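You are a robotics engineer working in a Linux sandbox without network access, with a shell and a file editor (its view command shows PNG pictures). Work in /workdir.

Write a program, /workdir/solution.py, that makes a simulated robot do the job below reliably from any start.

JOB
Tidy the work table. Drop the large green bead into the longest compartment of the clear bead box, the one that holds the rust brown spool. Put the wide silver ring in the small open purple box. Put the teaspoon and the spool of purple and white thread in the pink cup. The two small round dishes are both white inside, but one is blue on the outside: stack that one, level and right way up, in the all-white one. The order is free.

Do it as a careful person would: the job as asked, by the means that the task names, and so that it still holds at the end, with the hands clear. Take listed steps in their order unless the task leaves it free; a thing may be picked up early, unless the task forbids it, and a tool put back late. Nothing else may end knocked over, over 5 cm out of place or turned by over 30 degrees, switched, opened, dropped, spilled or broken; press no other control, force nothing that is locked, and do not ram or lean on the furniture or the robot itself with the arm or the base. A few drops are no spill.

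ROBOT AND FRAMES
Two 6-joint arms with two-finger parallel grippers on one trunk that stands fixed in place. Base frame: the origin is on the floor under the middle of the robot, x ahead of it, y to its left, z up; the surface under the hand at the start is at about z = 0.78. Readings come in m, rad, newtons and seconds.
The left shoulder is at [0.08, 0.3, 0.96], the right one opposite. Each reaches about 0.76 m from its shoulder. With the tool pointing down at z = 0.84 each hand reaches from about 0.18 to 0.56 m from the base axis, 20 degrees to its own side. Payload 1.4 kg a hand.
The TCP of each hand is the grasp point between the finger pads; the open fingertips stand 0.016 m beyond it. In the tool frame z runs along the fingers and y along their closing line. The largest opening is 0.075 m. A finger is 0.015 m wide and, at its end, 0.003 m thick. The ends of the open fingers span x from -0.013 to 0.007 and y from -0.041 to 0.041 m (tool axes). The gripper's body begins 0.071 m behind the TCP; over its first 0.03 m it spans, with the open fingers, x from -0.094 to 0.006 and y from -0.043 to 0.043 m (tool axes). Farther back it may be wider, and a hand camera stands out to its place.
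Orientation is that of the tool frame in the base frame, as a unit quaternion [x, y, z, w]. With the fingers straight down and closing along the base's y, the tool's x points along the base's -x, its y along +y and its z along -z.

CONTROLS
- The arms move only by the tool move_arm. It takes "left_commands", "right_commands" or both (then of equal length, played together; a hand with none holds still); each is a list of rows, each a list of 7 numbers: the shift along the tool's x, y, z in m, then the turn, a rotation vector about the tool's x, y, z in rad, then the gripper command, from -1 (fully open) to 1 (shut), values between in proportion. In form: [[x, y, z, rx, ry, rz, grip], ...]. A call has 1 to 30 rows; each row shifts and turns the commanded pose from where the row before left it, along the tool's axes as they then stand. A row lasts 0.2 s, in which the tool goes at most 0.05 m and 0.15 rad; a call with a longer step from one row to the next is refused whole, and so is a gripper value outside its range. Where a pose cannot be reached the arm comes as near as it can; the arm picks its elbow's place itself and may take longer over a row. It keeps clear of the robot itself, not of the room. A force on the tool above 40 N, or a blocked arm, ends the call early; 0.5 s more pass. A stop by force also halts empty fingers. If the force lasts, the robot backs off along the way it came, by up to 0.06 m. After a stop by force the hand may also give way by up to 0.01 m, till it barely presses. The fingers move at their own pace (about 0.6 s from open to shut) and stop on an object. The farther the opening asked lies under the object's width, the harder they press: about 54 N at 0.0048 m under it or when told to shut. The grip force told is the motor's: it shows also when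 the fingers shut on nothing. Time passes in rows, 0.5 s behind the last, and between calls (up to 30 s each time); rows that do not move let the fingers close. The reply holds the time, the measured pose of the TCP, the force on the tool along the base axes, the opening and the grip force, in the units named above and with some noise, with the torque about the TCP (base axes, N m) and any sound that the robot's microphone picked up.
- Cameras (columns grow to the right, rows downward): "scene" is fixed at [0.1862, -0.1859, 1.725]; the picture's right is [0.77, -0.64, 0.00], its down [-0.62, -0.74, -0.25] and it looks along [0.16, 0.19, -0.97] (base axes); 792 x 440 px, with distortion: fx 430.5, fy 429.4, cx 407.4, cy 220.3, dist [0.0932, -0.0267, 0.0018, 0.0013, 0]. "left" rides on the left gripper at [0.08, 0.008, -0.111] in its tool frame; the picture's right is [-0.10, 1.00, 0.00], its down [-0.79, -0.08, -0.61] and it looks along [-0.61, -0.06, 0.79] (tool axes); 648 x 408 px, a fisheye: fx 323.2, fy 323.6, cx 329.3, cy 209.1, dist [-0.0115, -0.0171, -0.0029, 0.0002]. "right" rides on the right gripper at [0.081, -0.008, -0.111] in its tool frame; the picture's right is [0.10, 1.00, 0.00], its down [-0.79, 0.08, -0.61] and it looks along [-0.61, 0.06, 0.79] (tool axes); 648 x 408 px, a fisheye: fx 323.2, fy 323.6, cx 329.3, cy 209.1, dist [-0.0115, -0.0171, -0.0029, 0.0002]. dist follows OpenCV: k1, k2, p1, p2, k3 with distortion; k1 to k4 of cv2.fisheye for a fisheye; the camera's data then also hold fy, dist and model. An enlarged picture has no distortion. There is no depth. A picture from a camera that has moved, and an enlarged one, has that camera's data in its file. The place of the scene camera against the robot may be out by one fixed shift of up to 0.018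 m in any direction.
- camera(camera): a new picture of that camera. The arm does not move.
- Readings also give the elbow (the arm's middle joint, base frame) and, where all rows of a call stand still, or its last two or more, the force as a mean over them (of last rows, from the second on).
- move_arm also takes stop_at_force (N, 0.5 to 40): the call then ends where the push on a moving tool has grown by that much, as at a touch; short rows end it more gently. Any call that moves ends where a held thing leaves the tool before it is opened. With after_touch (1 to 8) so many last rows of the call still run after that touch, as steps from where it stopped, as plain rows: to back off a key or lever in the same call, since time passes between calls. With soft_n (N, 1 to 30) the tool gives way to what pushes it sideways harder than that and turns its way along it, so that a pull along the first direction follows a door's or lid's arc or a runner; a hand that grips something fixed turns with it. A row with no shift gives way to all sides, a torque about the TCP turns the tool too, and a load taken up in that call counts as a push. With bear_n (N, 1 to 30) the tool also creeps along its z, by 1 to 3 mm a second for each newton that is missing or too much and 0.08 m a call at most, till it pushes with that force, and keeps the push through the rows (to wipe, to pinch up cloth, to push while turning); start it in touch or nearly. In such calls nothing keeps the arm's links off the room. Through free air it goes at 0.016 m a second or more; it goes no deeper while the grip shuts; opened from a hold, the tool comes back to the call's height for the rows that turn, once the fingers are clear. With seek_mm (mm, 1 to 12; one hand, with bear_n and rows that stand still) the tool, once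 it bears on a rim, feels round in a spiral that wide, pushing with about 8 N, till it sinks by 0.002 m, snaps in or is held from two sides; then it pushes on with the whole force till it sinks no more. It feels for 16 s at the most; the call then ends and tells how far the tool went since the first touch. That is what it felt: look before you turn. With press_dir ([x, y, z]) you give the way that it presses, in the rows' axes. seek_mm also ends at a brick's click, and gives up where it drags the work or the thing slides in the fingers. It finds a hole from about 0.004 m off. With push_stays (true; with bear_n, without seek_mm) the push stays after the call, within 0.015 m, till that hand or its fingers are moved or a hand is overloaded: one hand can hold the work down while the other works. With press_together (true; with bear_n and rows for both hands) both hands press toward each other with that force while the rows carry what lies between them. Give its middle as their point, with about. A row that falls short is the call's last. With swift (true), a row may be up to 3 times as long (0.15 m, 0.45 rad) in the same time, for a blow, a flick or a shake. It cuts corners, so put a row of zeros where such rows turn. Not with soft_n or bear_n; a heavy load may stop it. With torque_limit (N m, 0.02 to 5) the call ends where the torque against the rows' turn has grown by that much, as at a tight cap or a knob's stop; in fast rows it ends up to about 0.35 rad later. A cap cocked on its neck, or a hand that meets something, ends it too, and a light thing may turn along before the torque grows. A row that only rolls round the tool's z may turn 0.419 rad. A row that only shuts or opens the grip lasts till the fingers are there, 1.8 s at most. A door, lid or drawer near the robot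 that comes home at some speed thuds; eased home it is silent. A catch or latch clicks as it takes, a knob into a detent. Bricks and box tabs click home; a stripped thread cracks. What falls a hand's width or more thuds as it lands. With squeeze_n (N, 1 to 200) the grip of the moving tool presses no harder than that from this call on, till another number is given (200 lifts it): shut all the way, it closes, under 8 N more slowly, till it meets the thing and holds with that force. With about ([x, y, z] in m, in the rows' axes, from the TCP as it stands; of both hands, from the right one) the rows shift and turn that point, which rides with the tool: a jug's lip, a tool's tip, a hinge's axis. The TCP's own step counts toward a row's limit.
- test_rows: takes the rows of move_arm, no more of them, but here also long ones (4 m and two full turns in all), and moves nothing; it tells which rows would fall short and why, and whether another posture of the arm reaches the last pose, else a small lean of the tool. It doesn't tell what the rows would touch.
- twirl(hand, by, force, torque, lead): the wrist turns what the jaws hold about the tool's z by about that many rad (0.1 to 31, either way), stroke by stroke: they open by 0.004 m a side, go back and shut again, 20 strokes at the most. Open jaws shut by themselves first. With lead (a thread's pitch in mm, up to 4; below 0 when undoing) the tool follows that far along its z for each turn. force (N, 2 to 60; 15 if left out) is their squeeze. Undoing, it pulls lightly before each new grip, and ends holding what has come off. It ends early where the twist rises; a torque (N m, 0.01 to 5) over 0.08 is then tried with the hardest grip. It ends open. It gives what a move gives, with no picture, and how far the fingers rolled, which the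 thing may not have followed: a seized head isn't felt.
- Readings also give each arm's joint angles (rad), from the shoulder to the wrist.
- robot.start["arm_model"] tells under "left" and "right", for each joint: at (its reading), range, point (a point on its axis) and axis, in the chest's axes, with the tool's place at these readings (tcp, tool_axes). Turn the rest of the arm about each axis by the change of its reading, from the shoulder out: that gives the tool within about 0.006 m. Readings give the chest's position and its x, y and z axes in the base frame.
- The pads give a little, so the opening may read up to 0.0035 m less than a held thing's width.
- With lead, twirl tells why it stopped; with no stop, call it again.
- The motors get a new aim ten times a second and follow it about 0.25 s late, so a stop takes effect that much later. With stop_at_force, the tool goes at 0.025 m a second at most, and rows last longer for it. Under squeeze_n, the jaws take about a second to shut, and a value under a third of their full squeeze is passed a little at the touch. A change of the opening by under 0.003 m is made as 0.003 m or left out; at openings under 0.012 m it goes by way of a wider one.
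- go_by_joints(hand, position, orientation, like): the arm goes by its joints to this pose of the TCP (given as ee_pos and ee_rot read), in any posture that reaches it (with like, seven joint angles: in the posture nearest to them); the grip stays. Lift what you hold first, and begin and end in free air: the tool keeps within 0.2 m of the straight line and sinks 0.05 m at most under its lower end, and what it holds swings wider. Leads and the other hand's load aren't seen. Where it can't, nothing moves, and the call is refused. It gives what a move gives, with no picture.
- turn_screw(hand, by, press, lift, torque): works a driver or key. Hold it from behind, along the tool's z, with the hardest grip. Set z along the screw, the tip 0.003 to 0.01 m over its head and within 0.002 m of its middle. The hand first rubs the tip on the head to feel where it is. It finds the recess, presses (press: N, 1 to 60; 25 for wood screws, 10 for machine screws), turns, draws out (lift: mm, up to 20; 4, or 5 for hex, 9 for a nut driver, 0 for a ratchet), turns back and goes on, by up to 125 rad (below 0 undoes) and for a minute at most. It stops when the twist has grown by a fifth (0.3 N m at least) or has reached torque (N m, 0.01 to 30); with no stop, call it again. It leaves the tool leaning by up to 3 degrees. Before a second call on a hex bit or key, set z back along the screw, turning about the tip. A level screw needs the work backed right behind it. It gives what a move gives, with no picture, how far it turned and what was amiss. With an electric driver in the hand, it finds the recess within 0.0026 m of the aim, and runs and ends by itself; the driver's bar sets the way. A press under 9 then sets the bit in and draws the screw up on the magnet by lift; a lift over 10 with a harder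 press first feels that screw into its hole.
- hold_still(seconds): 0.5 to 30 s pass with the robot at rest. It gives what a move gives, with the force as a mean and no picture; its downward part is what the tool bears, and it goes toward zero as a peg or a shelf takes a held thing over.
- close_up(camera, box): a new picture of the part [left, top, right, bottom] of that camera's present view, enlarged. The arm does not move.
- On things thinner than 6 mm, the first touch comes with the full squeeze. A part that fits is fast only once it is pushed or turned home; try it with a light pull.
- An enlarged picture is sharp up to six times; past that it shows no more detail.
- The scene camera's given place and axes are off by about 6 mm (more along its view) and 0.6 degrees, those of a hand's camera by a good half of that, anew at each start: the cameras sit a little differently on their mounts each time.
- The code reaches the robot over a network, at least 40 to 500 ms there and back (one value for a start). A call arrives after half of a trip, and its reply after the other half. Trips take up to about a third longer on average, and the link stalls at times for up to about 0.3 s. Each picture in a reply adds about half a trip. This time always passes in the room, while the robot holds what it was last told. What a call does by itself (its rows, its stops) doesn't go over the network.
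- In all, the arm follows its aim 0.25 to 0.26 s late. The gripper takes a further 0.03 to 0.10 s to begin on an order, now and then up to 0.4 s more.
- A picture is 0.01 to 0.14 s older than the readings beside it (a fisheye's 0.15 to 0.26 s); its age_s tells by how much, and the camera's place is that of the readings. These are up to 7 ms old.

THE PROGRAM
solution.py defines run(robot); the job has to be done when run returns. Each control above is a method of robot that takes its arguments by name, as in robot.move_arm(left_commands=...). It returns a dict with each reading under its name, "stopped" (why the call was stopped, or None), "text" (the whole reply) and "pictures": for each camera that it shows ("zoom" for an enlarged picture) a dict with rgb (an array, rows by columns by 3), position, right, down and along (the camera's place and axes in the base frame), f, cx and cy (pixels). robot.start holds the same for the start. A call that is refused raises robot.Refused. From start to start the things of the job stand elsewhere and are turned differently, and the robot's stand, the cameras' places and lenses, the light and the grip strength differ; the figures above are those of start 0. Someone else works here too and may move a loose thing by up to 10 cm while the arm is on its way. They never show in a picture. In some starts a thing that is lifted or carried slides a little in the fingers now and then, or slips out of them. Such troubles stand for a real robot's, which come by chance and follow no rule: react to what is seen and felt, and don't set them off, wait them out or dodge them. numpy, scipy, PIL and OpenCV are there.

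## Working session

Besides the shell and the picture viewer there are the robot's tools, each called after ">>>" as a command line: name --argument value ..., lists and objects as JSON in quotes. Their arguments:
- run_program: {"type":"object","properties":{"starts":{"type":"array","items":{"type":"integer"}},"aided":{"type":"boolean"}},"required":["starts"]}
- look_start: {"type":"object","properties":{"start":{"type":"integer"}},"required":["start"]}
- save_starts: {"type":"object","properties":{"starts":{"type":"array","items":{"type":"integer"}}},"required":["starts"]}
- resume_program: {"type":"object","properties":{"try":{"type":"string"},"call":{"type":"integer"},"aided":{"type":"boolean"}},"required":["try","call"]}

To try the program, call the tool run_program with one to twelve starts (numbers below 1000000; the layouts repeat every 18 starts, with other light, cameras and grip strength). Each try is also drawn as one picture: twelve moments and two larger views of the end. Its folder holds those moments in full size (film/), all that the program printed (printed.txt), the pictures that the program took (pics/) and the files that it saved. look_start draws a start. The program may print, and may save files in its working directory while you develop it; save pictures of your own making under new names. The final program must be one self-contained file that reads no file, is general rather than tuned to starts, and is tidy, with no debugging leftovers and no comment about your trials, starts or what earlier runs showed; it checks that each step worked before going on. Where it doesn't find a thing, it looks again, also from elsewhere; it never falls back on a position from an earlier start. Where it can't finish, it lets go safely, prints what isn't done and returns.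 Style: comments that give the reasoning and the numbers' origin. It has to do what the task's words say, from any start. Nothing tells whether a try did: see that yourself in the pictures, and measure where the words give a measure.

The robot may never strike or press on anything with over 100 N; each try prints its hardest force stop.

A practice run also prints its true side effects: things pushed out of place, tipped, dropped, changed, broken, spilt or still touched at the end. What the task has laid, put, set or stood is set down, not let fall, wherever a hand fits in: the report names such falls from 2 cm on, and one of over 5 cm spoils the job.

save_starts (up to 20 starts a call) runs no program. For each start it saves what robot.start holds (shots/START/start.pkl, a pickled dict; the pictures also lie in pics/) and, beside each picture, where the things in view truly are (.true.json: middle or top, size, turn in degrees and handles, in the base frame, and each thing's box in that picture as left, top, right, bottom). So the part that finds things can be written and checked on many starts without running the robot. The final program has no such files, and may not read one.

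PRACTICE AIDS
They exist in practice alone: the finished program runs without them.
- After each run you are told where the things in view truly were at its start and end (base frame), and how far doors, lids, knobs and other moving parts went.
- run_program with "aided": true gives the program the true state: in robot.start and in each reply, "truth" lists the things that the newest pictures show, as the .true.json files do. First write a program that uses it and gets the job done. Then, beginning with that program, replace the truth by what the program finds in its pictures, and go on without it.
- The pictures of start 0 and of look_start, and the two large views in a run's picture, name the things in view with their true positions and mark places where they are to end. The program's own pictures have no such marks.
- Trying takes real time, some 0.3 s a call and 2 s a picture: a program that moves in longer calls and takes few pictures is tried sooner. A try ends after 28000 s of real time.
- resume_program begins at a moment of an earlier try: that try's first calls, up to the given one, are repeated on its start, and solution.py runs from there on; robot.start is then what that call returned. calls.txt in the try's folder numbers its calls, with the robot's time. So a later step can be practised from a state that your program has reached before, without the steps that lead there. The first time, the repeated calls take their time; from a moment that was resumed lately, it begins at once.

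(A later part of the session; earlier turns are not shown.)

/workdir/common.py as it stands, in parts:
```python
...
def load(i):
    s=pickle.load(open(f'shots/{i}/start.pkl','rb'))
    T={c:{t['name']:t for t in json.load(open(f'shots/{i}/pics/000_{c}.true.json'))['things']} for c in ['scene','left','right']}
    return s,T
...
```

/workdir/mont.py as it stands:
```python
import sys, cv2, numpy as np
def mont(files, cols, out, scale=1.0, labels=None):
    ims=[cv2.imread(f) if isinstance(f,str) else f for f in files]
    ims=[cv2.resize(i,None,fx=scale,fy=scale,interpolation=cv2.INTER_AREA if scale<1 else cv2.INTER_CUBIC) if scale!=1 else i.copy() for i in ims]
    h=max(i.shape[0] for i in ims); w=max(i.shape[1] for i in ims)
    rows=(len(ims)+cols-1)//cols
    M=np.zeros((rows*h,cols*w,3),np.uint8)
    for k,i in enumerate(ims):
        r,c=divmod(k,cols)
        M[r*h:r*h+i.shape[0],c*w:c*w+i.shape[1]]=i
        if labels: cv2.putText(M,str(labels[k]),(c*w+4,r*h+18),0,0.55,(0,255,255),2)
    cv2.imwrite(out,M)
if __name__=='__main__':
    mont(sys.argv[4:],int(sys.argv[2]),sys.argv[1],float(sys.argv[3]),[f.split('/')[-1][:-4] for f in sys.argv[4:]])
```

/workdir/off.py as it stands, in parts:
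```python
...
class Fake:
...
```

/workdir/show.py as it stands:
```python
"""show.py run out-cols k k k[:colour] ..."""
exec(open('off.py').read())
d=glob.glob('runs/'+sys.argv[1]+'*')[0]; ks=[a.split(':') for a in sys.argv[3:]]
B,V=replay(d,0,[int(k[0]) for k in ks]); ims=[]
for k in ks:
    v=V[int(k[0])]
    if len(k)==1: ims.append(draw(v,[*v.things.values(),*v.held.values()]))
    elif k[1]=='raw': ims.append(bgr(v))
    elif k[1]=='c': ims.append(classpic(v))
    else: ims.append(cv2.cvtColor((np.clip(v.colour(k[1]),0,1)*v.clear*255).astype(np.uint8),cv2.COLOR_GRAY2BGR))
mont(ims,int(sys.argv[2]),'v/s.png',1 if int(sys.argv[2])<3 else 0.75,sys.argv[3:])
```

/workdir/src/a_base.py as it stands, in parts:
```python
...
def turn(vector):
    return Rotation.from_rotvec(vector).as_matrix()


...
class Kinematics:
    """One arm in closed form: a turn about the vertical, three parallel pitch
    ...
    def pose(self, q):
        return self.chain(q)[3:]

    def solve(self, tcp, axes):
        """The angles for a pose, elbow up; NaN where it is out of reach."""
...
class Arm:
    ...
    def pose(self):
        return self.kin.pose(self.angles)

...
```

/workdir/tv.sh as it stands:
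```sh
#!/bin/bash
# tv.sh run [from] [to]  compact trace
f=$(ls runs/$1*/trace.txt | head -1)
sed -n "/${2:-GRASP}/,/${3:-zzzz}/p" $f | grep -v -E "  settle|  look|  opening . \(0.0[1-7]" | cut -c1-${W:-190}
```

```bash
cd /workdir && sed -n '/GRASP spool right \[ 0.261/,/p51/p' runs/010_start12/trace.txt | cut -c1-170; python3 show.py 010_start12 3 43 44 45 48 50 51 58 66 85
```

```text
161 p42 290.4 GRASP spool right [ 0.261 -0.02   0.806] h-61 t22 camz+130 cpu1
162 p42 292.0   opening r (0.056,) 0.0559 0.1 [ 0.2516 -0.5205  0.974 ]
164 p43 298.1   look r (2.8 -1.5 -1.3)
164 p43 298.1 follow_up True spool [ 0.278 -0.034  0.799] c0.83 s1.00 err(-0.7 -1.0 0.0) 1
170 p43 304.7   settle r (-0.8 -0.2 -4.7) lead (-6.7 -7.6 -15.0) rot [-0.2  0.2  0. ] z0.8366 F [-1. -5.  1.]
171 p44 304.7   look r (3.3 -2.6 -1.3)
171 p44 304.7 follow_up True spool [ 0.278 -0.034  0.799] c0.80 s1.00 err(-0.6 -1.1 0.0) 0
173 p44 307.3   settle r (-1.1 0.3 -21.3) lead (-7.6 -7.4 -30.0) rot [-0.4  0.1 -0.3] z0.8370 F [-0. -3.  1.]
175 p44 308.9   settle r (-1.0 0.5 -30.4) lead (-8.4 -7.1 -34.0) rot [-0.3  0.1 -0.3] z0.8364 F [ 0. -1.  1.]
176 p44 312.5   opening r (0.0, 25) 0.0 0.1 [ 0.2609 -0.0201  0.8366]
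176 p44 312.5 SETBACK in take the spool is not in the fingers
177 p44 313.8   opening r (0.056,) 0.0559 0.0 [ 0.2612 -0.0205  0.8365]
178 p44 316.1 find_again spool
181 p45 325.9   look r (-0.7 -1.6 -0.1)
183 p46 328.7   look r (-2.7 -1.7 -1.3)
183 p46 328.7 follow_up True spool [ 0.271 -0.046  0.799] c0.89 s0.96 err(-0.3 -2.1 0.0) -0
184 p46 333.1 GRASP spool right [ 0.253 -0.031  0.805] h-78 t27 camz+124 cpu0
185 p46 334.3   opening r (0.056,) 0.0559 0.2 [ 0.2655 -0.5336  1.0356]
187 p47 340.5   look r (2.1 -0.3 -1.0)
187 p47 340.5 follow_up True spool [ 0.27  -0.045  0.799] c0.82 s0.94 err(-0.7 -1.4 0.0) -1
190 p47 345.5   settle r (-14.6 9.9 -25.6) lead (-15.0 14.0 -15.0) rot [ 1.4  2.1 -0.5] z0.8570 F [ 1. -2.  0.]
191 p48 345.5   look r (3.6 -2.4 -1.1)
191 p48 345.5 follow_up True spool [ 0.27  -0.045  0.799] c0.82 s0.97 err(-1.2 -1.1 0.0) -1
195 p48 350.8   settle r (-11.4 -0.4 -21.6) lead (-30.0 28.3 -30.0) rot [0.1 0.4 0. ] z0.8366 F [-2. -4.  0.]
197 p48 352.7   settle r (-11.9 0.0 -29.4) lead (-34.0 28.3 -34.0) rot [0.3 0.4 0.1] z0.8347 F [-1. -3.  1.]
198 p48 355.9   opening r (0.0, 25) 0.0 0.0 [ 0.2624 -0.0311  0.8344]
198 p48 355.9 SETBACK in take the spool is not in the fingers
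199 p48 356.9   opening r (0.056,) 0.0562 0.1 [ 0.2638 -0.0296  0.8334]
200 p48 359.1 find_again spool
203 p49 364.1   look r (1.6 -1.3 -1.1)
205 p50 366.1   look r (1.5 -0.5 -1.6)
205 p50 366.1 follow_up False spool [ 0.27  -0.045  0.799] c0.82 s0.97 err(5.8 8.9 0.0) -1
207 p51 368.3   look r (1.8 -1.3 -1.0)
```

View /workdir/v/s.png

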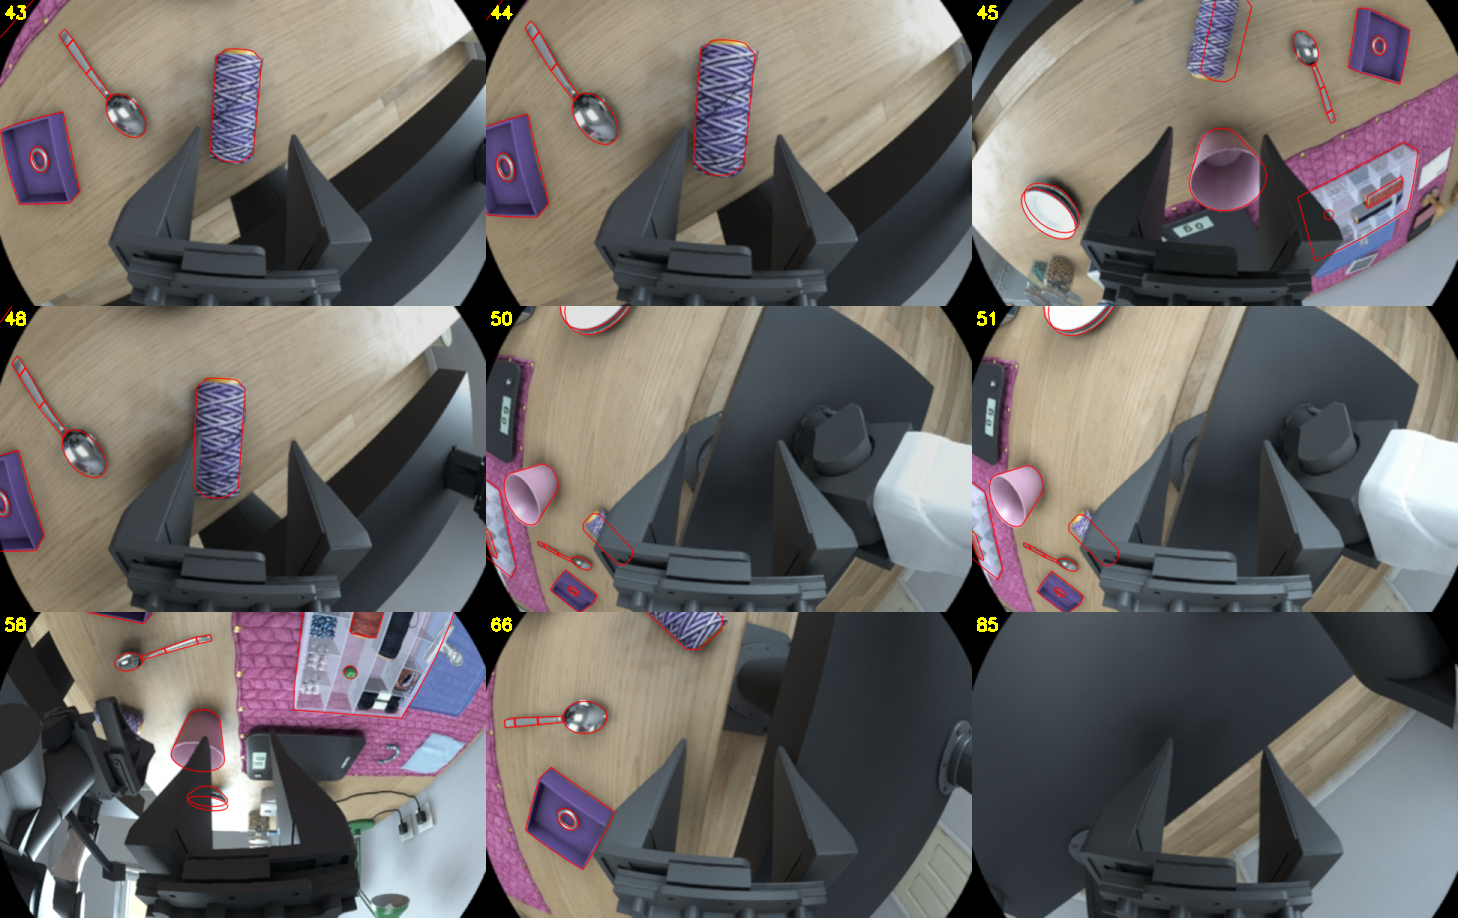

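```bash
cd /workdir && cat > lg.py <<'E'
import pickle,sys,glob,numpy as np
d=glob.glob('runs/'+sys.argv[1]+'*')[0]; log=pickle.load(open(d+'/log.pkl','rb'))
a,b=int(sys.argv[2]),int(sys.argv[3])
for name,n,kw,r in log:
    if name=='move_arm' and a<=n<=b:
        h='left' if 'left_commands' in kw else 'right'
        t=r['text']; extra=[l for l in t.split('\n') if not any(l.startswith(k) for k in ('t:','left_','right_','chest','truth'))]
        print(n,h[0],len(kw[h+'_commands']),np.round(r[h+'_ee_pos'],3),np.round(r[h+'_joint angles'],2),np.round(r[h+'_ft_force']),' | '.join(extra)[:int(sys.argv[4]) if len(sys.argv)>4 else 260])
E
python3 lg.py 010_start12 163 208
```

```text
163 r 27 [ 0.26  -0.021  0.87 ] [ 1.2   0.58  0.    1.63  1.17  1.85 -1.3 ] [-0.  2.  1.] right joints allow a turn about the tool's z of: [3.491, -0.698]
165 r 3 [ 0.259 -0.019  0.852] [ 1.21  0.61  0.    1.66  1.12  1.84 -1.3 ] [-0. -0.  3.] right joints allow a turn about the tool's z of: [3.491, -0.698]
166 r 3 [ 0.258 -0.019  0.839] [ 1.21  0.63  0.    1.67  1.08  1.84 -1.3 ] [-0. -2.  1.] right hand out of reach, approached as far as the arm can: row 2 (row 2: the arm would meet the robot's body; short by 0.008 m and 0.0 rad) | right joints allow a turn about the tool's z of: [0.0, -0.349]
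167 r 2 [ 0.258 -0.02   0.839] [ 1.21  0.63  0.    1.67  1.08  1.84 -1.3 ] [ 0. -1.  2.] right hand out of reach, approached as far as the arm can: row 1 (row 1: the arm would meet the robot's body; short by 0.006 m and 0.0 rad) | right joints allow a turn about the tool's z of: [0.0, -0.349]
168 r 2 [ 0.258 -0.02   0.839] [ 1.21  0.63  0.    1.67  1.08  1.84 -1.3 ] [ 0. -2.  2.] right hand out of reach, approached as far as the arm can: row 1 (row 1: the arm would meet the robot's body; short by 0.006 m and 0.0 rad) | right joints allow a turn about the tool's z of: [0.0, -0.349]
169 r 2 [ 0.258 -0.02   0.839] [ 1.21  0.63  0.    1.67  1.08  1.84 -1.3 ] [-0. -1.  1.] right hand out of reach, approached as far as the arm can: row 1 (row 1: the arm would meet the robot's body; short by 0.004 m and 0.0 rad) | right joints allow a turn about the tool's z of: [0.0, -0.349]
170 r 2 [ 0.257 -0.021  0.837] [ 1.21  0.63  0.    1.68  1.07  1.84 -1.3 ] [-1. -5.  1.] right joints allow a turn about the tool's z of: [0.0, -0.349]
172 r 5 [ 0.257 -0.021  0.837] [ 1.21  0.63  0.    1.68  1.07  1.84 -1.3 ] [-1. -2.  1.] right hand out of reach, approached as far as the arm can: row 1 (row 1: the arm would meet the robot's body; short by 0.003 m and 0.0 rad) | right joints allow a turn about the tool's z of: [0.0, -0.349]
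173 r 3 [ 0.257 -0.021  0.837] [ 1.21  0.63  0.    1.68  1.07  1.84 -1.3 ] [-0. -3.  1.] right hand out of reach, approached as far as the arm can: row 1 (row 1: the arm would meet the robot's body; short by 0.007 m and 0.0 rad) | right joints allow a turn about the tool's z of: [0.0, -0.349]
174 r 3 [ 0.257 -0.021  0.837] [ 1.21  0.63  0.    1.68  1.07  1.84 -1.3 ] [ 0. -1.  1.] right hand out of reach, approached as far as the arm can: row 1 (row 1: the arm would meet the robot's body; short by 0.005 m and 0.0 rad) | right joints allow a turn about the tool's z of: [0.0, -0.349]
175 r 2 [ 0.257 -0.021  0.837] [ 1.21  0.63  0.    1.68  1.07  1.84 -1.3 ] [ 0. -1.  1.] right hand out of reach, approached as far as the arm can: row 1 (row 1: the arm would meet the robot's body; short by 0.004 m and 0.0 rad) | right joints allow a turn about the tool's z of: [0.0, -0.349]
176 r 1 [ 0.257 -0.021  0.837] [ 1.21  0.63  0.    1.68  1.07  1.84 -1.3 ] [-1. -3.  1.] right joints allow a turn about the tool's z of: [3.491, -0.698]
177 r 1 [ 0.257 -0.021  0.837] [ 1.21  0.63  0.    1.68  1.07  1.84 -1.3 ] [-0. -1.  0.] right joints allow a turn about the tool's z of: [0.0, -0.349]
178 r 8 [ 0.254 -0.027  0.894] [ 1.21  0.55  0.    1.59  1.28  1.84 -1.3 ] [ 1. -0. -2.] right joints allow a turn about the tool's z of: [3.491, -0.698]
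179 r 28 [ 0.272 -0.537  1.033] [-0.83  0.32  0.    1.23  1.53  1.55 -0.15] [ 3. -3.  2.] right hand out of reach, approached as far as the arm can: row 27 (row 27: joint 4 at its end (1 is at the shoulder); short by 0.021 m and 0.07 rad) | right joints allow a turn about the tool's z of: [2.269, -1.92]
180 r 15 [ 0.319 -0.074  0.939] [0.52 0.31 0.   1.66 1.13 1.4  1.04] [4. 3. 2.] right joints allow a turn about the tool's z of: [0.873, -3.316]
182 r 6 [ 0.304 -0.094  0.931] [0.46 0.05 0.   2.04 0.75 1.26 0.67] [3. 3. 0.] right joints allow a turn about the tool's z of: [1.396, -2.793]
184 r 14 [ 0.27  -0.536  1.035] [-0.84  0.3   0.    1.24  1.52  1.54 -0.14] [-2.  1. -2.] right joints allow a turn about the tool's z of: [2.269, -1.92]
185 r 1 [ 0.27  -0.536  1.035] [-0.84  0.3   0.    1.24  1.52  1.54 -0.14] [-2.  2. -1.] right joints allow a turn about the tool's z of: [2.269, -1.92]
186 r 28 [ 0.278 -0.048  0.91 ] [ 1.14  0.6   0.    1.48  1.44  1.89 -1.35] [-1.  1.  1.] right joints allow a turn about the tool's z of: [3.491, -0.698]
188 r 3 [ 0.275 -0.053  0.893] [ 1.14  0.61  0.    1.54  1.39  1.89 -1.34] [ 0. -0.  1.] right joints allow a turn about the tool's z of: [3.491, -0.698]
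189 r 3 [ 0.276 -0.051  0.874] [ 1.14  0.65  0.    1.56  1.33  1.89 -1.35] [-1.  0.  2.] right joints allow a turn about the tool's z of: [3.491, -0.698]
190 r 5 [ 0.264 -0.044  0.857] [ 1.17  0.7   0.    1.56  1.31  1.86 -1.34] [ 1. -2.  0.] right joints allow a turn about the tool's z of: [3.491, -0.698]
192 r 5 [ 0.264 -0.039  0.841] [ 1.18  0.73  0.    1.57  1.26  1.85 -1.33] [ 0. -0.  1.] right joints allow a turn about the tool's z of: [0.0, -0.524]
193 r 3 [ 0.263 -0.039  0.839] [ 1.18  0.73  0.    1.57  1.26  1.85 -1.33] [ 1. -0.  2.] right hand out of reach, approached as far as the arm can: row 1 (row 1: the arm would meet the robot's body; short by 0.007 m and 0.0 rad) | right joints allow a turn about the tool's z of: [0.0, -0.524]
194 r 2 [ 0.259 -0.034  0.836] [ 1.18  0.74  0.    1.55  1.26  1.82 -1.33] [ 0. -2. -0.] right joints allow a turn about the tool's z of: [0.0, -0.349]
195 r 2 [ 0.259 -0.031  0.837] [ 1.18  0.75  0.    1.53  1.27  1.81 -1.33] [-2. -4.  0.] right joints allow a turn about the tool's z of: [0.0, -0.349]
196 r 3 [ 0.259 -0.031  0.835] [ 1.18  0.76  0.    1.53  1.27  1.81 -1.33] [-1. -2.  1.] right hand out of reach, approached as far as the arm can: row 2 (row 2: the arm would meet the robot's body; short by 0.005 m and 0.0 rad) | right joints allow a turn about the tool's z of: [0.0, -0.349]
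197 r 2 [ 0.259 -0.031  0.835] [ 1.18  0.76  0.    1.53  1.27  1.81 -1.33] [-1. -3.  1.] right hand out of reach, approached as far as the arm can: row 1 (row 1: the arm would meet the robot's body; short by 0.006 m and 0.0 rad) | right joints allow a turn about the tool's z of: [0.0, -0.349]
198 r 1 [ 0.258 -0.032  0.835] [ 1.18  0.76  0.    1.53  1.28  1.81 -1.33] [-0. -1.  2.] right joints allow a turn about the tool's z of: [3.491, -0.698]
199 r 1 [ 0.259 -0.03   0.834] [ 1.18  0.76  0.    1.53  1.27  1.81 -1.33] [-0.  1.  1.] right joints allow a turn about the tool's z of: [0.0, -0.349]
200 r 8 [ 0.256 -0.029  0.892] [ 1.19  0.69  0.    1.41  1.48  1.81 -1.33] [ 1.  0. -2.] right joints allow a turn about the tool's z of: [0.873, -0.698]
201 r 29 [ 0.397 -0.146  0.992] [ 0.65  0.53  0.    1.19  1.52  1.84 -1.09] [ 2.  1. -1.] right hand out of reach, approached as far as the arm can: row 10 (row 10: joint 4 at its end (1 is at the shoulder); short by 0.028 m and 0.14 rad) | right joints allow a turn about the tool's z of: [0.0, -0.873]
202 r 14 [ 0.157 -0.272  0.954] [ 0.97 -0.38  0.    2.34  1.46  1.77 -0.82] [ 2.  0. -0.] right hand out of reach, approached as far as the arm can: row 8 (row 8: the arm would meet the robot's body; short by 0.039 m and 0.017 rad) | right joints allow a turn about the tool's z of: [2.618, 0.0]
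204 r 6 [ 0.157 -0.276  0.954] [ 0.95 -0.43  0.    2.36  1.46  1.77 -0.86] [0. 3. 2.] right hand out of reach, approached as far as the arm can: row 2 (row 2: the arm would meet the robot's body; short by 0.011 m and 0.105 rad) | right joints allow a turn about the tool's z of: [0.0, 0.0]
206 r 2 [ 0.156 -0.275  0.953] [ 0.96 -0.42  0.    2.36  1.46  1.76 -0.85] [ 1. -1. -1.] right joints allow a turn about the tool's z of: [2.618, 0.0]
208 r 15 [ 0.332 -0.023  0.894] [ 0.99  0.91  0.    1.    1.53  1.89 -0.62] [ -6. -10.  -2.] right hand out of reach, approached as far as the arm can: row 9 (row 9: joint 4 at its end (1 is at the shoulder); short by 0.036 m and 0.035 rad) | right joints allow a turn about the tool's z of: [0.0, -1.396]
```

```bash
cd /workdir && cat > fric.py <<'E'
exec(open('off.py').read())
def series(d,h):
    log=pickle.load(open(d+'/log.pkl','rb')); st=log[0][3]; rb=Fake(st)
    kin=Kinematics(st['arm_model'][h],np.array(st['chest position']),1 if h=='left' else -1)
    q=np.array(st[h+'_joint angles'])[Kinematics.JOINTS]; tcp,ax=kin.pose(q); out=[]
    for name,n,kw,r in log[1:]:
        if name!='move_arm' or h+'_commands' not in kw: continue
        path=[]
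        for row in kw[h+'_commands']:
            tcp=tcp+ax@np.array(row[:3]); ax=ax@turn(np.array(row[3:6])); path.append(kin.solve(tcp,ax))
        qm=np.array(r[h+'_joint angles'])[Kinematics.JOINTS]
        if 'out of reach' in r['text']: print('short',n); break
        if r['stopped']: tcp,ax=kin.pose(qm); print('stopped',n)
        out.append(dict(n=n,path=np.array(path),qc=kin.solve(tcp,ax),qm=qm,t=r['t'],F=r[h+'_ft_force'],op=r[h+'_opening'],gf=r[h+'_grip_force']))
    return kin,out,st
if __name__=='__main__':
    kin,S,st=series(glob.glob('runs/'+sys.argv[1]+'*')[0],sys.argv[2])
    print(st[sys.argv[2]+'_joint angles'], kin.limits)
    p=None
    for s in S[int(sys.argv[3]):int(sys.argv[4])]:
        if p is not None: print('%3d %2d'%(s['n'],len(s['path'])),'q',' '.join('%5.2f'%x for x in s['qm']),' dcmd',' '.join('%5.0f'%x for x in 1000*(s['qc']-p['qc'])),' dq',' '.join('%5.0f'%x for x in 1000*(s['qm']-p['qm'])),' lead',' '.join('%4.0f'%x for x in 1000*(s['qc']-s['qm'])))
        p=s
E
python3 fric.py 010_start7 right 0 75
```

```text
[0.003, 0.466, 0.0, 1.627, 1.042, 1.578, -0.005] [[-2.58309  3.01942]
 [-1.53589  2.05949]
 [ 0.03491  3.05433]
 [-1.53589  1.53589]
 [ 0.03491  3.10669]
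 [-2.05949  2.05949]]
 26  2 q  0.00  0.44  1.34  1.37  1.57 -0.00  dcmd    -5    14   -58    53    -7     5  dq    -4    -5   -54    46    -5     2  lead   -3   -0   -8    8   -2    3
 28 14 q -0.12  0.36  1.49  1.30  1.57  1.44  dcmd  -122   -88   162   -75     0  1449  dq  -120   -77   150   -67     0  1445  lead   -5  -11    4    0   -2    7
 30 14 q  0.00  0.02  1.77  1.35  1.57  0.01  dcmd   122  -343   288    55     0 -1449  dq   117  -342   285    53     0 -1432  lead   -0  -12    7    3   -2  -10
 32  7 q -0.04  0.31  1.30  1.18  1.61  0.12  dcmd   -46   312  -487  -171    44   121  dq   -40   292  -470  -173    36   105  lead   -6    8  -10    4    6    6
 34  7 q  0.27  0.60  0.94  0.99  1.62  0.08  dcmd   311   293  -357  -198     8   -47  dq   305   291  -363  -192    12   -36  lead   -0   10   -4   -2    1   -5
 36 15 q  0.39  0.57  1.24  0.64  1.60 -1.53  dcmd   126   -57   322  -355   -25 -1613  dq   124   -28   305  -351   -24 -1610  lead    1  -19   13   -5    0   -8
 38 13 q  0.47  0.53  1.09  1.19  1.59  0.03  dcmd    85   -39  -167   555   -13  1576  dq    84   -42  -153   548   -10  1559  lead    2  -16   -1    1   -3    9
 40 14 q  0.37  0.48  1.25  0.98  1.54  1.50  dcmd  -111   -44   159  -201   -44  1469  dq  -106   -49   157  -202   -44  1471  lead   -3  -11    0    3   -3    6
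 42 23 q  0.36  0.45  1.27  1.35  1.20 -1.36  dcmd     1   -32    20   371  -346 -2871  dq    -2   -31    23   368  -344 -2860  lead   -1  -11   -2    5   -5   -5
 44  6 q  0.20  0.16  1.74  1.24  1.56 -1.72  dcmd  -166  -290   474  -108   377  -355  dq  -163  -290   471  -108   363  -356  lead   -4  -12    1    5    9   -5
 46 13 q  0.67  0.17  1.60  1.36  1.57  0.23  dcmd   473    29  -153   124     0  1957  dq   465     7  -138   122     7  1946  lead    5   10  -14    7    2    6
 48 14 q -0.83  0.23  1.55  1.34  1.57 -0.14  dcmd -1509    58   -31   -27     0  -374  dq -1501    61   -49   -23     5  -367  lead   -3    7    5    3   -3   -1
 82  8 q  0.00  0.06  1.74  1.35  1.57  0.00  dcmd   839  -188   183     5     0   141  dq   834  -167   180     5    -7   138  lead    2  -14    7    3    4    2
 84  9 q  0.26  0.68  0.82  1.03  1.61  0.07  dcmd   258   626  -906  -329    49    68  dq   258   614  -913  -321    47    65  lead    1   -2   14   -5    5    5
 86  6 q  0.46  0.58  1.02  1.20  1.58  0.03  dcmd   205  -108   182   187   -39   -43  dq   203   -98   199   175   -33   -39  lead    3  -12   -3    7   -1    0
 88 12 q  0.36  0.50  1.20  1.37  1.20 -1.37  dcmd  -109   -78   186   169  -387 -1402  dq  -101   -76   176   171  -382 -1398  lead   -4  -14    7    4   -6   -4
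 90 12 q  0.65  0.23  1.55  1.37  1.57  0.21  dcmd   296  -274   350    -3   377  1591  dq   288  -276   355    -2   367  1580  lead    3  -12    2    3    5    7
 92 13 q -0.81  0.27  1.52  1.35  1.57 -0.11  dcmd -1463    51   -23   -27     0  -329  dq -1461    44   -32   -23     8  -321  lead    1   -6   10   -1   -3   -1
130  8 q -0.00  0.06  1.74  1.35  1.57 -0.00  dcmd   814  -216   212     4    -0   116  dq   810  -210   217     2    -5   110  lead    5  -12    5    1    2    5
132  9 q  0.26  0.67  0.83  1.02  1.61  0.06  dcmd   258   626  -906  -329    49    68  dq   258   607  -903  -328    44    66  lead    4    7    2   -0    6    7
134  6 q  0.46  0.58  1.01  1.20  1.58  0.03  dcmd   205  -108   182   187   -39   -43  dq   206   -85   177   182   -33   -35  lead    3  -16    7    5    0   -2
136 12 q  0.36  0.50  1.20  1.37  1.20 -1.37  dcmd  -109   -78   186   169  -387 -1402  dq  -101   -80   192   167  -376 -1400  lead   -4  -14    1    6  -11   -4
138 12 q  0.65  0.23  1.55  1.37  1.57  0.21  dcmd   296  -274   350    -3   377  1591  dq   289  -274   345     4   365  1580  lead    2  -14    6   -1    2    7
140 13 q -0.81  0.27  1.52  1.35  1.57 -0.11  dcmd -1463    51   -23   -27     0  -329  dq -1457    40   -23   -28     5  -318  lead   -4   -4    5   -0   -3   -4
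175  8 q  0.00  0.07  1.73  1.35  1.57 -0.00  dcmd   814  -216   212     4    -0   116  dq   810  -204   208     5    -7   108  lead   -0  -16    9   -1    4    4
177  9 q  0.26  0.67  0.84  1.02  1.62  0.06  dcmd   258   626  -906  -329    49    68  dq   255   603  -897  -330    51    65  lead    2    7    0   -0    1    7
179  6 q  0.46  0.58  1.02  1.19  1.58  0.03  dcmd   205  -108   182   187   -39   -43  dq   204   -89   187   173   -33   -33  lead    3  -12   -5   14   -5   -4
181 12 q  0.36  0.51  1.20  1.37  1.20 -1.37  dcmd  -109   -78   186   169  -387 -1402  dq  -103   -73   174   174  -386 -1400  lead   -2  -17    7    8   -6   -6
183 12 q  0.64  0.23  1.55  1.37  1.57  0.20  dcmd   296  -274   350    -3   377  1591  dq   286  -279   355     2   368  1574  lead    7  -12    2    3    4   11
185 13 q -0.81  0.27  1.52  1.35  1.57 -0.11  dcmd -1463    51   -23   -27     0  -329  dq -1454    42   -35   -21     6  -312  lead   -2   -4   13   -3   -2   -6
257  1 q -0.81  0.27  1.52  1.35  1.57 -0.11  dcmd     0     0     0     0     0     0  dq     2     2     7    -2     0    -2  lead   -4   -6    6   -1   -2   -4
258 19 q  0.18  0.92  1.24  0.07  1.41  1.46  dcmd   994   662  -264 -1290  -165  1583  dq   990   645  -280 -1274  -166  1574  lead    0   11   22  -17   -1    6
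260  3 q  0.18  0.99  1.17  0.07  1.41  1.48  dcmd     6    72   -89    11    12     9  dq     3    77   -76     2     5    11  lead    3    6    9   -9    6    3
261  3 q  0.19  1.06  1.08  0.09  1.41  1.48  dcmd     4    67   -88    21     3     3  dq     3    65   -88    12     2     2  lead    5    7    8    0    7    4
262  3 q  0.19  1.05  1.15  0.03  1.41  1.48  dcmd     6   -38    91   -46     6     5  dq     4    -9    74   -59     0     3  lead    7  -21   25   14   13    6
263  2 q  0.20  1.03  1.18  0.05  1.43  1.48  dcmd     2   -25    20    10     5     2  dq     5   -23    28    23    14     2  lead    4  -23   18    1    3    6
264  2 q  0.20  1.02  1.18  0.06  1.43  1.48  dcmd    -1    -9    -4     5    -3     1  dq     0    -5     0    12    -2     0  lead    3  -28   13   -7    3    6
265  2 q  0.20  1.02  1.18  0.07  1.43  1.48  dcmd    -1    -4    -8    -0    -2     0  dq     0    -5    -4     3     0     0  lead    2  -27    9  -10    1    7
267  3 q  0.20  1.04  1.08  0.08  1.43  1.49  dcmd     1    68  -102    31    -4     0  dq     2    26   -96    14     0     3  lead    1   15    3    7   -3    4
268  3 q  0.20  1.06  1.08  0.07  1.42  1.48  dcmd    -1    20    11   -14    -4    -1  dq    -2    23    -5    -5    -4    -3  lead    2   12   19   -1   -2    6
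269  2 q  0.20  1.06  1.09  0.07  1.42  1.49  dcmd     0    -7     6    12    -1     1  dq     0     0     9   -10    -5     9  lead    2    6   16   20    1   -2
270  2 q  0.20  1.06  1.09  0.08  1.42  1.49  dcmd    -0    -5    -0    16     1    -4  dq     0     0     0    17    -2    -6  lead    1    1   16   19    4   -0
271  3 q  0.20  1.09  1.04  0.10  1.42  1.49  dcmd     2    35   -48    13     1     1  dq     0    21   -46    14     0     0  lead    3   15   13   18    6    1
272  2 q  0.20  1.09  1.04  0.10  1.42  1.49  dcmd     1     8    -6     6     3     0  dq     2     3    -2     0     2     0  lead    3   21    9   24    7    1
273  1 q  0.20  1.09  1.04  0.11  1.42  1.49  dcmd     0     0     0     0     0     0  dq     0     4     0    12     2     0  lead    3   17    9   12    5    1
274  1 q  0.20  1.09  1.04  0.10  1.42  1.49  dcmd     0     0     0     0     0     0  dq     0     0     0    -3     0     0  lead    3   17    9   15    5    1
275  7 q  0.19  0.91  1.34  0.05  1.42  1.48  dcmd   -12  -229   303   -73    -8    -8  dq    -5  -187   301   -56    -2    -5  lead   -4  -26   11   -1   -2   -2
276 19 q -0.81  0.28  1.51  1.35  1.57 -0.11  dcmd -1002  -615   181  1298   155 -1592  dq -1002  -622   176  1298   154 -1588  lead   -4  -19   15   -1   -0   -6
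277 22 q  0.47  1.05  0.54  0.87  1.84 -1.67  dcmd  1277   770  -965  -490   273 -1559  dq  1274   763  -979  -480   265 -1557  lead   -1  -12   29  -11    8   -8
279 29 q  0.35  0.95  0.71  0.78  1.78  1.89  dcmd  -113  -110   158   -81   -67  3576  dq  -112   -99   173   -87   -59  3559  lead   -2  -23   14   -5   -0    8
281 18 q -0.81  0.28  1.51  1.34  1.58 -0.11  dcmd -1163  -660   807   571  -206 -2016  dq -1159  -664   806   564  -197 -2002  lead   -7  -19   15    2   -9   -6
282  1 q -0.81  0.28  1.51  1.34  1.58 -0.11  dcmd     0     0     0     0     0     0  dq     0     0     0     0     0     0  lead   -7  -19   15    2   -9   -6
283 17 q  0.17  0.80  1.49 -0.05  1.40  1.46  dcmd   981   538   -35 -1407  -168  1583  dq   973   512   -21 -1396  -177  1565  lead    1    7    1   -9   -0   13
285  3 q  0.18  0.86  1.42 -0.05  1.41  1.46  dcmd    12    69   -75    11     8     4  dq    10    66   -73     5     4     7  lead    3   10   -0   -2    4   10
286  3 q  0.18  0.92  1.35 -0.04  1.41  1.47  dcmd     5    59   -69    10     3     3  dq     4    61   -75     9     0     2  lead    3    8    5   -2    7   11
287  2 q  0.18  0.92  1.40 -0.08  1.41  1.48  dcmd     5   -28    70   -36     6     7  dq     3    -5    52   -46     7    11  lead    5  -15   23    9    6    7
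288  2 q  0.19  0.90  1.42 -0.08  1.41  1.48  dcmd     2   -21    22     5     2     1  dq     3   -14    17     5     0     1  lead    5  -22   28    9    8    8
289  2 q  0.19  0.90  1.42 -0.06  1.41  1.48  dcmd    -1    -6    -3    10     1    -0  dq     0    -2     6    20     0     0  lead    4  -26   19   -1    8    8
290  2 q  0.19  0.89  1.42 -0.06  1.42  1.48  dcmd     0   -10    -1     1     1     0  dq     0   -10     1     3     3     4  lead    4  -26   17   -3    7    4
292  3 q  0.19  0.90  1.38 -0.05  1.42  1.48  dcmd    -4    45   -53     6    -3    -4  dq    -1     9   -43     7     0     0  lead    2    9    7   -4    3    0
293  2 q  0.19  0.92  1.38 -0.08  1.42  1.48  dcmd    -2    25     0   -20    -2    -4  dq     0    17     0   -30    -2     0  lead   -0   17    7    6    3   -3
294  2 q  0.18  0.92  1.38 -0.07  1.41  1.48  dcmd    -2     2     2     8    -1    -4  dq    -2     2    -4     6    -1    -7  lead    0   17   13    8    3    0
295  2 q  0.19  0.92  1.37 -0.06  1.41  1.48  dcmd    -0    -5     2    12    -0     0  dq     2    -2    -1    10     0     0  lead   -2   14   16   11    3    0
296  3 q  0.19  0.94  1.35 -0.05  1.41  1.48  dcmd     2    30   -37     6     2     2  dq     0    26   -28     9     0     0  lead    0   18    7    8    4    2
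297  2 q  0.19  0.96  1.33 -0.06  1.41  1.48  dcmd    -0    11    -6    -3     0     1  dq     0    12   -11    -2    -2     0  lead    0   18   12    7    7    3
298  1 q  0.19  0.96  1.33 -0.05  1.41  1.48  dcmd     0     0     0     0     0     0  dq     0     6    -3     4     0     0  lead    0   12   15    3    7    3
299  1 q  0.19  0.96  1.32 -0.06  1.41  1.48  dcmd     0     0     0     0     0     0  dq     0     1    -7    -4     0     0  lead    0   11   22    7    7    3
300  7 q  0.18  0.80  1.55 -0.07  1.41  1.47  dcmd    -6  -193   219   -26    -5    -5  dq    -4  -162   225   -10    -2    -2  lead   -2  -20   16   -8    4    0
301 17 q -0.80  0.29  1.51  1.35  1.57 -0.10  dcmd  -993  -516   -36  1420   157 -1587  dq  -986  -513   -39  1412   157 -1574  lead   -9  -23   19   -0    4  -13
302 22 q  0.47  1.04  0.81  0.61  1.84 -1.66  dcmd  1289   780  -716  -746   283 -1549  dq  1278   754  -706  -733   278 -1561  lead    2    3   10  -13    9   -1
304 29 q  0.26  0.99  0.88  0.37  1.77  1.78  dcmd  -220   -85    85  -247   -92  3455  dq  -213   -52    73  -246   -79  3446  lead   -4  -29   21  -13   -4    8
306 19 q -0.81  0.28  1.51  1.35  1.58 -0.11  dcmd -1069  -695   631   992  -191 -1906  dq -1070  -706   632   987  -186 -1894  lead   -4  -19   20   -8   -9   -4
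307  1 q -0.81  0.28  1.51  1.35  1.58 -0.11  dcmd     0     0     0     0     0     0  dq     0     0     0     0     0     0  lead   -4  -19   20   -8   -9   -4
308 17 q  0.22  0.76  1.55 -0.09  1.54  1.58  dcmd  1030   504    33 -1452   -35  1703  dq  1024   477    38 -1447   -42  1690  lead    2    8   15  -13   -2    9
```

```bash
cd /workdir && ./tv.sh 010_start16 "GRASP blue" | head -70; grep -c "out of reach" runs/010*/calls.txt; head -c 600 runs/010_start16/calls.txt
```

```text
118 p34 231.2 GRASP blue dish right [ 0.552 -0.253  0.83 ] h22 t48 camz+74 cpu0
121 p35 235.7 follow_up True blue dish [ 0.605 -0.235  0.828] c0.83 s0.95 err(-2.5 -0.3 14.5)
127 p36 242.3 follow_up True blue dish [ 0.607 -0.239  0.828] c0.72 s0.86 err(-1.2 -3.5 14.5)
132 p36 249.0   opening r (0.0, 45) 0.0018 52.3 [ 0.5554 -0.2561  0.8319]
133 p36 250.8 PLACE blue dish 6 [ 0.263 -0.318  0.821] h97 t48 camz+74 low0.818 held (-4.0 35.2 44.3) [-0.38  0.62  0.69] [-0.    0.74 -0.67] c0.00 open 0.0018 (0.1 -5.5 16.8)
134 p36 252.8 SETBACK in travel the right arm was stopped: stopped in row 4 (right hand): the held thing left the tool; the commanded pose is now the measured one
135 p36 253.8 find_again blue dish
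140 p38 265.4 follow_up True blue dish [ 0.613 -0.236  0.828] c0.73 s0.98 err(-2.1 0.5 14.5)
141 p38 270.9 GRASP blue dish right [ 0.556 -0.232  0.83 ] h0 t48 camz+74 cpu0
144 p39 275.1 follow_up True blue dish [ 0.612 -0.236  0.828] c0.85 s0.96 err(-3.3 0.1 14.5)
147 p40 278.5 follow_up True blue dish [ 0.613 -0.236  0.828] c0.79 s0.88 err(-2.1 0.4 14.5)
153 p40 285.8   opening r (0.0, 45) 0.0018 51.8 [ 0.558  -0.2309  0.8314]
154 p40 287.7 PLACE blue dish 6 [ 0.263 -0.318  0.821] h97 t48 camz+74 low0.818 held (-4.0 35.6 43.9) [-0.    0.67  0.74] [-0.    0.74 -0.67] c0.00 open 0.0018 (-0.2 -5.8 17.6)
159 p42 302.1 follow_up True white dish [ 0.259 -0.262  0.792] c0.91 s0.90 err(-0.6 0.4 0.0)
160 p42 309.8 PLACE blue dish 5 [ 0.263 -0.322  0.825] h95 t49 camz+75 low0.818 held (-0.7 34.2 50.0) [-0.08  0.66  0.75] [ 0.03  0.75 -0.66] c0.00 open 0.0018 (-0.8 0.2 13.7)
167 p44 316.7 RELEASE blue dish [ 0.258 -0.259  0.82 ] c0.00 s0.00 err(-0.7 -0.4 14.6) tilt 1
173 p46 328.0 DONE blue dish True blue dish [ 0.257 -0.258  0.818] c0.80 s0.98 err(-0.8 -0.5 15.3)
174 p46 332.3 GRASP spool right [ 0.244 -0.099  0.805] h-88 t27 camz+124 cpu1
177 p47 340.3 follow_up True spool [ 0.258 -0.116  0.799] c0.75 s0.98 err(-1.2 1.4 0.0) -0
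183 p48 346.3 follow_up True spool [ 0.258 -0.116  0.799] c0.71 s1.00 err(-0.9 1.1 0.0) -1
189 p48 354.6   opening r (0.0, 25) 0.0 18.1 [ 0.2441 -0.0981  0.8373]
189 p48 354.6 SETBACK in take the spool is not in the fingers
191 p48 358.1 find_again spool
196 p50 369.9 follow_up True spool [ 0.251 -0.124  0.799] c0.85 s0.99 err(-0.4 0.1 0.0) -0
197 p50 373.9 GRASP spool right [ 0.267 -0.14   0.806] h134 t19 camz+132 cpu1
200 p51 378.4 follow_up True spool [ 0.251 -0.124  0.799] c0.81 s1.00 err(0.1 0.1 0.0) -0
204 p52 383.6 follow_up True spool [ 0.251 -0.124  0.799] c0.74 s1.00 err(0.2 0.2 0.0) -0
211 p52 394.0   opening r (0.0, 25) 0.0378 23.4 [ 0.2669 -0.1404  0.811 ]
212 p52 396.2 PLACE spool -3 [ 0.366 -0.104  0.862] h0 t64 camz-23 low0.791 held (17.6 0.0 19.2) [0.94 0.   0.34] [ 0.34 -0.   -0.94] c0.00 open 0.0378 (-0.9 0.4 1.1) 1
218 p54 409.0 follow_up True cup [ 0.371 -0.102  0.818] c0.91 s1.00 err(-0.3 0.7 -0.5)
218 p54 409.0 PLACE spool -2 [ 0.367 -0.103  0.861] h14 t63 camz-22 low0.787 held (20.4 0.0 19.6) [0.94 0.   0.35] [ 0.35  0.   -0.94] c0.00 open 0.0378 (-1.5 1.9 0.7) 12
229 p56 424.0 RELEASE spool [ 0.378 -0.1    0.835] c0.00 s0.00 err(1.1 5.5 3.0) -1 tilt 85
235 p58 435.3 follow_up True cup [ 0.371 -0.103  0.818] c0.81 s0.74 err(-0.0 0.3 -0.5)
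235 p58 435.3 DONE spool True spool [ 0.372 -0.106  0.827] c0.00 s0.00 err(0.2 0.5 -2.2) 83
237 p58 443.0 GRASP spoon right [ 0.225 -0.018  0.795] h84 t37 camz+38 cpu1
240 p59 450.5 follow_up True spoon [0.228 0.015 0.787] c0.76 s1.00 err(-0.4 1.6 0.2) 1
245 p60 456.7 follow_up True spoon [0.228 0.017 0.787] c0.74 s0.99 err(-0.0 3.7 0.2) 1
252 p60 466.2   opening r (0.0, 25) 0.0063 46.7 [ 0.2253 -0.0144  0.7962]
253 p60 468.4 PLACE spoon 2 [ 0.367 -0.089  0.899] h104 t51 camz+131 low0.796 held (-20.3 0.0 27.1) [-0.79 -0.    0.62] [-0.62  0.   -0.79] c0.00 open 0.0063 (0.7 4.5 1.4) 0
258 p62 481.1 follow_up True cup [ 0.369 -0.103  0.818] c0.77 s0.76 err(-2.3 -0.1 -0.5)
258 p62 481.1 PLACE spoon 2 [ 0.365 -0.09   0.899] h104 t51 camz+131 low0.796 held (-20.3 0.0 27.1) [-0.79 -0.    0.62] [-0.62  0.   -0.79] c0.00 open 0.0063 (0.2 -0.2 -1.1) -9
259 p62 486.5 PLACE spoon 2 [ 0.365 -0.09   0.899] h104 t51 camz+131 low0.796 held (-20.3 0.0 27.1) [-0.79 -0.    0.62] [-0.62  0.   -0.79] c0.00 open 0.0063 (-0.3 -0.1 -1.2) -8
265 p64 495.2 follow_up True cup [ 0.37  -0.103  0.818] c0.77 s0.77 err(-1.4 -0.2 -0.5)
265 p64 495.2 PLACE spoon 2 [ 0.366 -0.09   0.899] h104 t51 camz+131 low0.796 held (-20.3 0.0 27.1) [-0.79 -0.    0.62] [-0.62  0.   -0.79] c0.00 open 0.0063 (-0.6 0.0 -1.8) -4
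279 p66 512.3 RELEASE spoon [ 0.362 -0.081  0.87 ] c0.00 s0.00 err(-1.2 0.9 -0.4) -63 tilt 91
285 p68 524.1 follow_up True cup [ 0.371 -0.102  0.818] c0.83 s0.83 err(0.1 0.6 -0.5)
287 p69 528.0 follow_up True cup [ 0.371 -0.102  0.818] c0.79 s0.83 err(0.1 0.5 -0.5)
287 p69 528.0 DONE spoon False spoon [ 0.361 -0.081  0.869] c0.00 s0.00 err(-1.1 -0.2 15.1) 90
287 p69 528.0 find_again spoon
293 p71 542.8 follow_up True spoon [ 0.494 -0.212  0.791] c0.55 s0.68 err(131.5 -130.9 -62.7) -48
294 p71 547.2 SETBACK in plan_grasp no hand can take the spoon to its place from where it lies
294 p71 547.2 find_again spoon
298 p73 553.7 follow_up False spoon [ 0.494 -0.212  0.791] c0.55 s0.68 err(131.5 -130.9 -62.7) -48
300 p74 558.8 follow_up False spoon [ 0.494 -0.212  0.791] c0.55 s0.68 err(131.5 -130.9 -62.7) -48
312 p79 586.1 SETBACK in plan_grasp no hand can take the spoon to its place from where it lies
312 p79 586.1 find_again spoon
316 p81 595.2 follow_up False spoon [0.714 0.246 0.791] c0.47 s1.00 err(352.2 326.9 -62.7) -152
318 p82 602.6 follow_up False spoon [0.714 0.246 0.791] c0.47 s1.00 err(352.2 326.9 -62.7) -152
339 p92 644.1 SETBACK in find_again the spoon is nowhere to be seen
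runs/010_start12/calls.txt:0
runs/010_start16/calls.txt:0
runs/010_start2/calls.txt:0
runs/010_start7/calls.txt:0
1 1.6 s move_arm
2 3.3 s move_arm
3 4.3 s move_arm
4 4.5 s camera
5 8.0 s move_arm
6 8.2 s camera
7 11.7 s move_arm
8 11.8 s camera
9 14.0 s move_arm
10 14.1 s camera
11 16.3 s move_arm
12 16.4 s camera
13 20.2 s move_arm
14 20.3 s camera
15 23.7 s move_arm
16 23.8 s camera
17 27.4 s move_arm
18 27.5 s camera
19 32.9 s move_arm
20 33.0 s camera
21 35.0 s move_arm
22 35.1 s camera
23 38.5 s move_arm
24 38.6 s camera
25 42.2 s move_arm
26 43.2 s move_arm
27 43.4 s camera
28 46.9 s move_arm
29 47.1 s camera
30 50.6 s move_arm
31 50.8 s camera
32 52.9 s move_arm
33 53.0 s camera
34 55.2 s move_arm
```

```bash
cd /workdir && ./tv.sh 010_start2 "GRASP blue" | grep -E "GRASP|PLACE|RELEASE|DONE|opening" | head -40
```

```text
212 p75 455.9 GRASP blue dish right [ 0.705 -0.174  0.828] h-7 t48 camz+74 cpu0
223 p77 471.1   opening r (0.0, 45) 0.0096 45.2 [ 0.7036 -0.1729  0.8288]
224 p77 472.9 PLACE blue dish 6 [ 0.42  -0.282  0.82 ] h-15 t48 camz+74 low0.818 held (-4.0 36.6 43.1) [0.13 0.66 0.74] [-0.    0.74 -0.67] c0.00 open 0.0096 (0.5 0.7 13.6)
230 p79 484.5 PLACE blue dish 5 [ 0.429 -0.294  0.809] h-13 t51 camz+70 low0.818 held (4.9 35.0 29.6) [0.12 0.62 0.78] [ 0.02  0.78 -0.62] c0.00 open 0.0096 (-9.3 12.0 21.7)
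241 p81 496.8 RELEASE blue dish [ 0.479 -0.298  0.827] c0.00 s0.00 err(-11.4 11.7 19.2) tilt 7
263 p89 548.8 GRASP blue dish left [0.758 0.353 0.809] h-7 t48 camz+74 cpu0
277 p94 588.8 GRASP spool right [ 0.501 -0.15   0.806] h48 t33 camz+50 cpu0
290 p96 607.4   opening r (0.0, 25) 0.0378 22.6 [ 0.5012 -0.1506  0.8042]
291 p96 609.6 PLACE spool -12 [0.502 0.044 0.885] h-24 t57 camz+126 low0.802 held (-28.0 -0.0 24.4) [-0.84 -0.    0.54] [-0.54  0.   -0.84] c0.00 open 0.0378 (4.2 -0.4 0.7) -1
297 p98 621.4 PLACE spool -10 [0.499 0.045 0.884] h-25 t58 camz+125 low0.796 held (-31.1 -0.0 28.1) [-0.85 -0.    0.52] [-0.52  0.   -0.85] c0.00 open 0.0378 (3.1 0.3 -3.9) 12
308 p100 634.1 RELEASE spool [0.51  0.045 0.843] c0.00 s0.00 err(4.0 -0.3 2.1) 9 tilt 91
314 p102 644.8 DONE spool True spool [0.513 0.05  0.828] c0.00 s0.00 err(2.5 -0.4 -1.1) -22
316 p102 655.0 GRASP spoon left [ 0.419 -0.043  0.796] h-109 t9 camz+95 cpu0
332 p104 677.7   opening l (0.0, 25) 0.007 28.1 [ 0.418  -0.0463  0.7979]
333 p104 679.8 PLACE spoon -4 [0.511 0.062 0.901] h-90 t65 camz+119 low0.796 held (-34.5 0.0 16.9) [-0.98  0.    0.17] [-0.17  0.   -0.98] c0.00 open 0.007 (3.9 -4.3 8.3) 1
339 p106 693.4 PLACE spoon -4 [0.511 0.062 0.901] h-90 t65 camz+119 low0.796 held (-34.5 0.0 16.9) [-0.98  0.    0.17] [-0.17  0.   -0.98] c0.00 open 0.007 (2.6 10.2 -0.6) 19
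354 p108 711.2 RELEASE spoon [0.51  0.065 0.854] c0.00 s0.00 err(2.5 -16.1 -19.3) 2 tilt 36
362 p111 727.0 DONE spoon False spoon [0.51  0.065 0.855] c0.00 s0.00 err(5.3 -27.4 12.4) 5
```

```bash
cd /workdir && python3 show.py 010_start2 3 78 79 81 105 106 108 97 98 107
```

```text
(no output)
```

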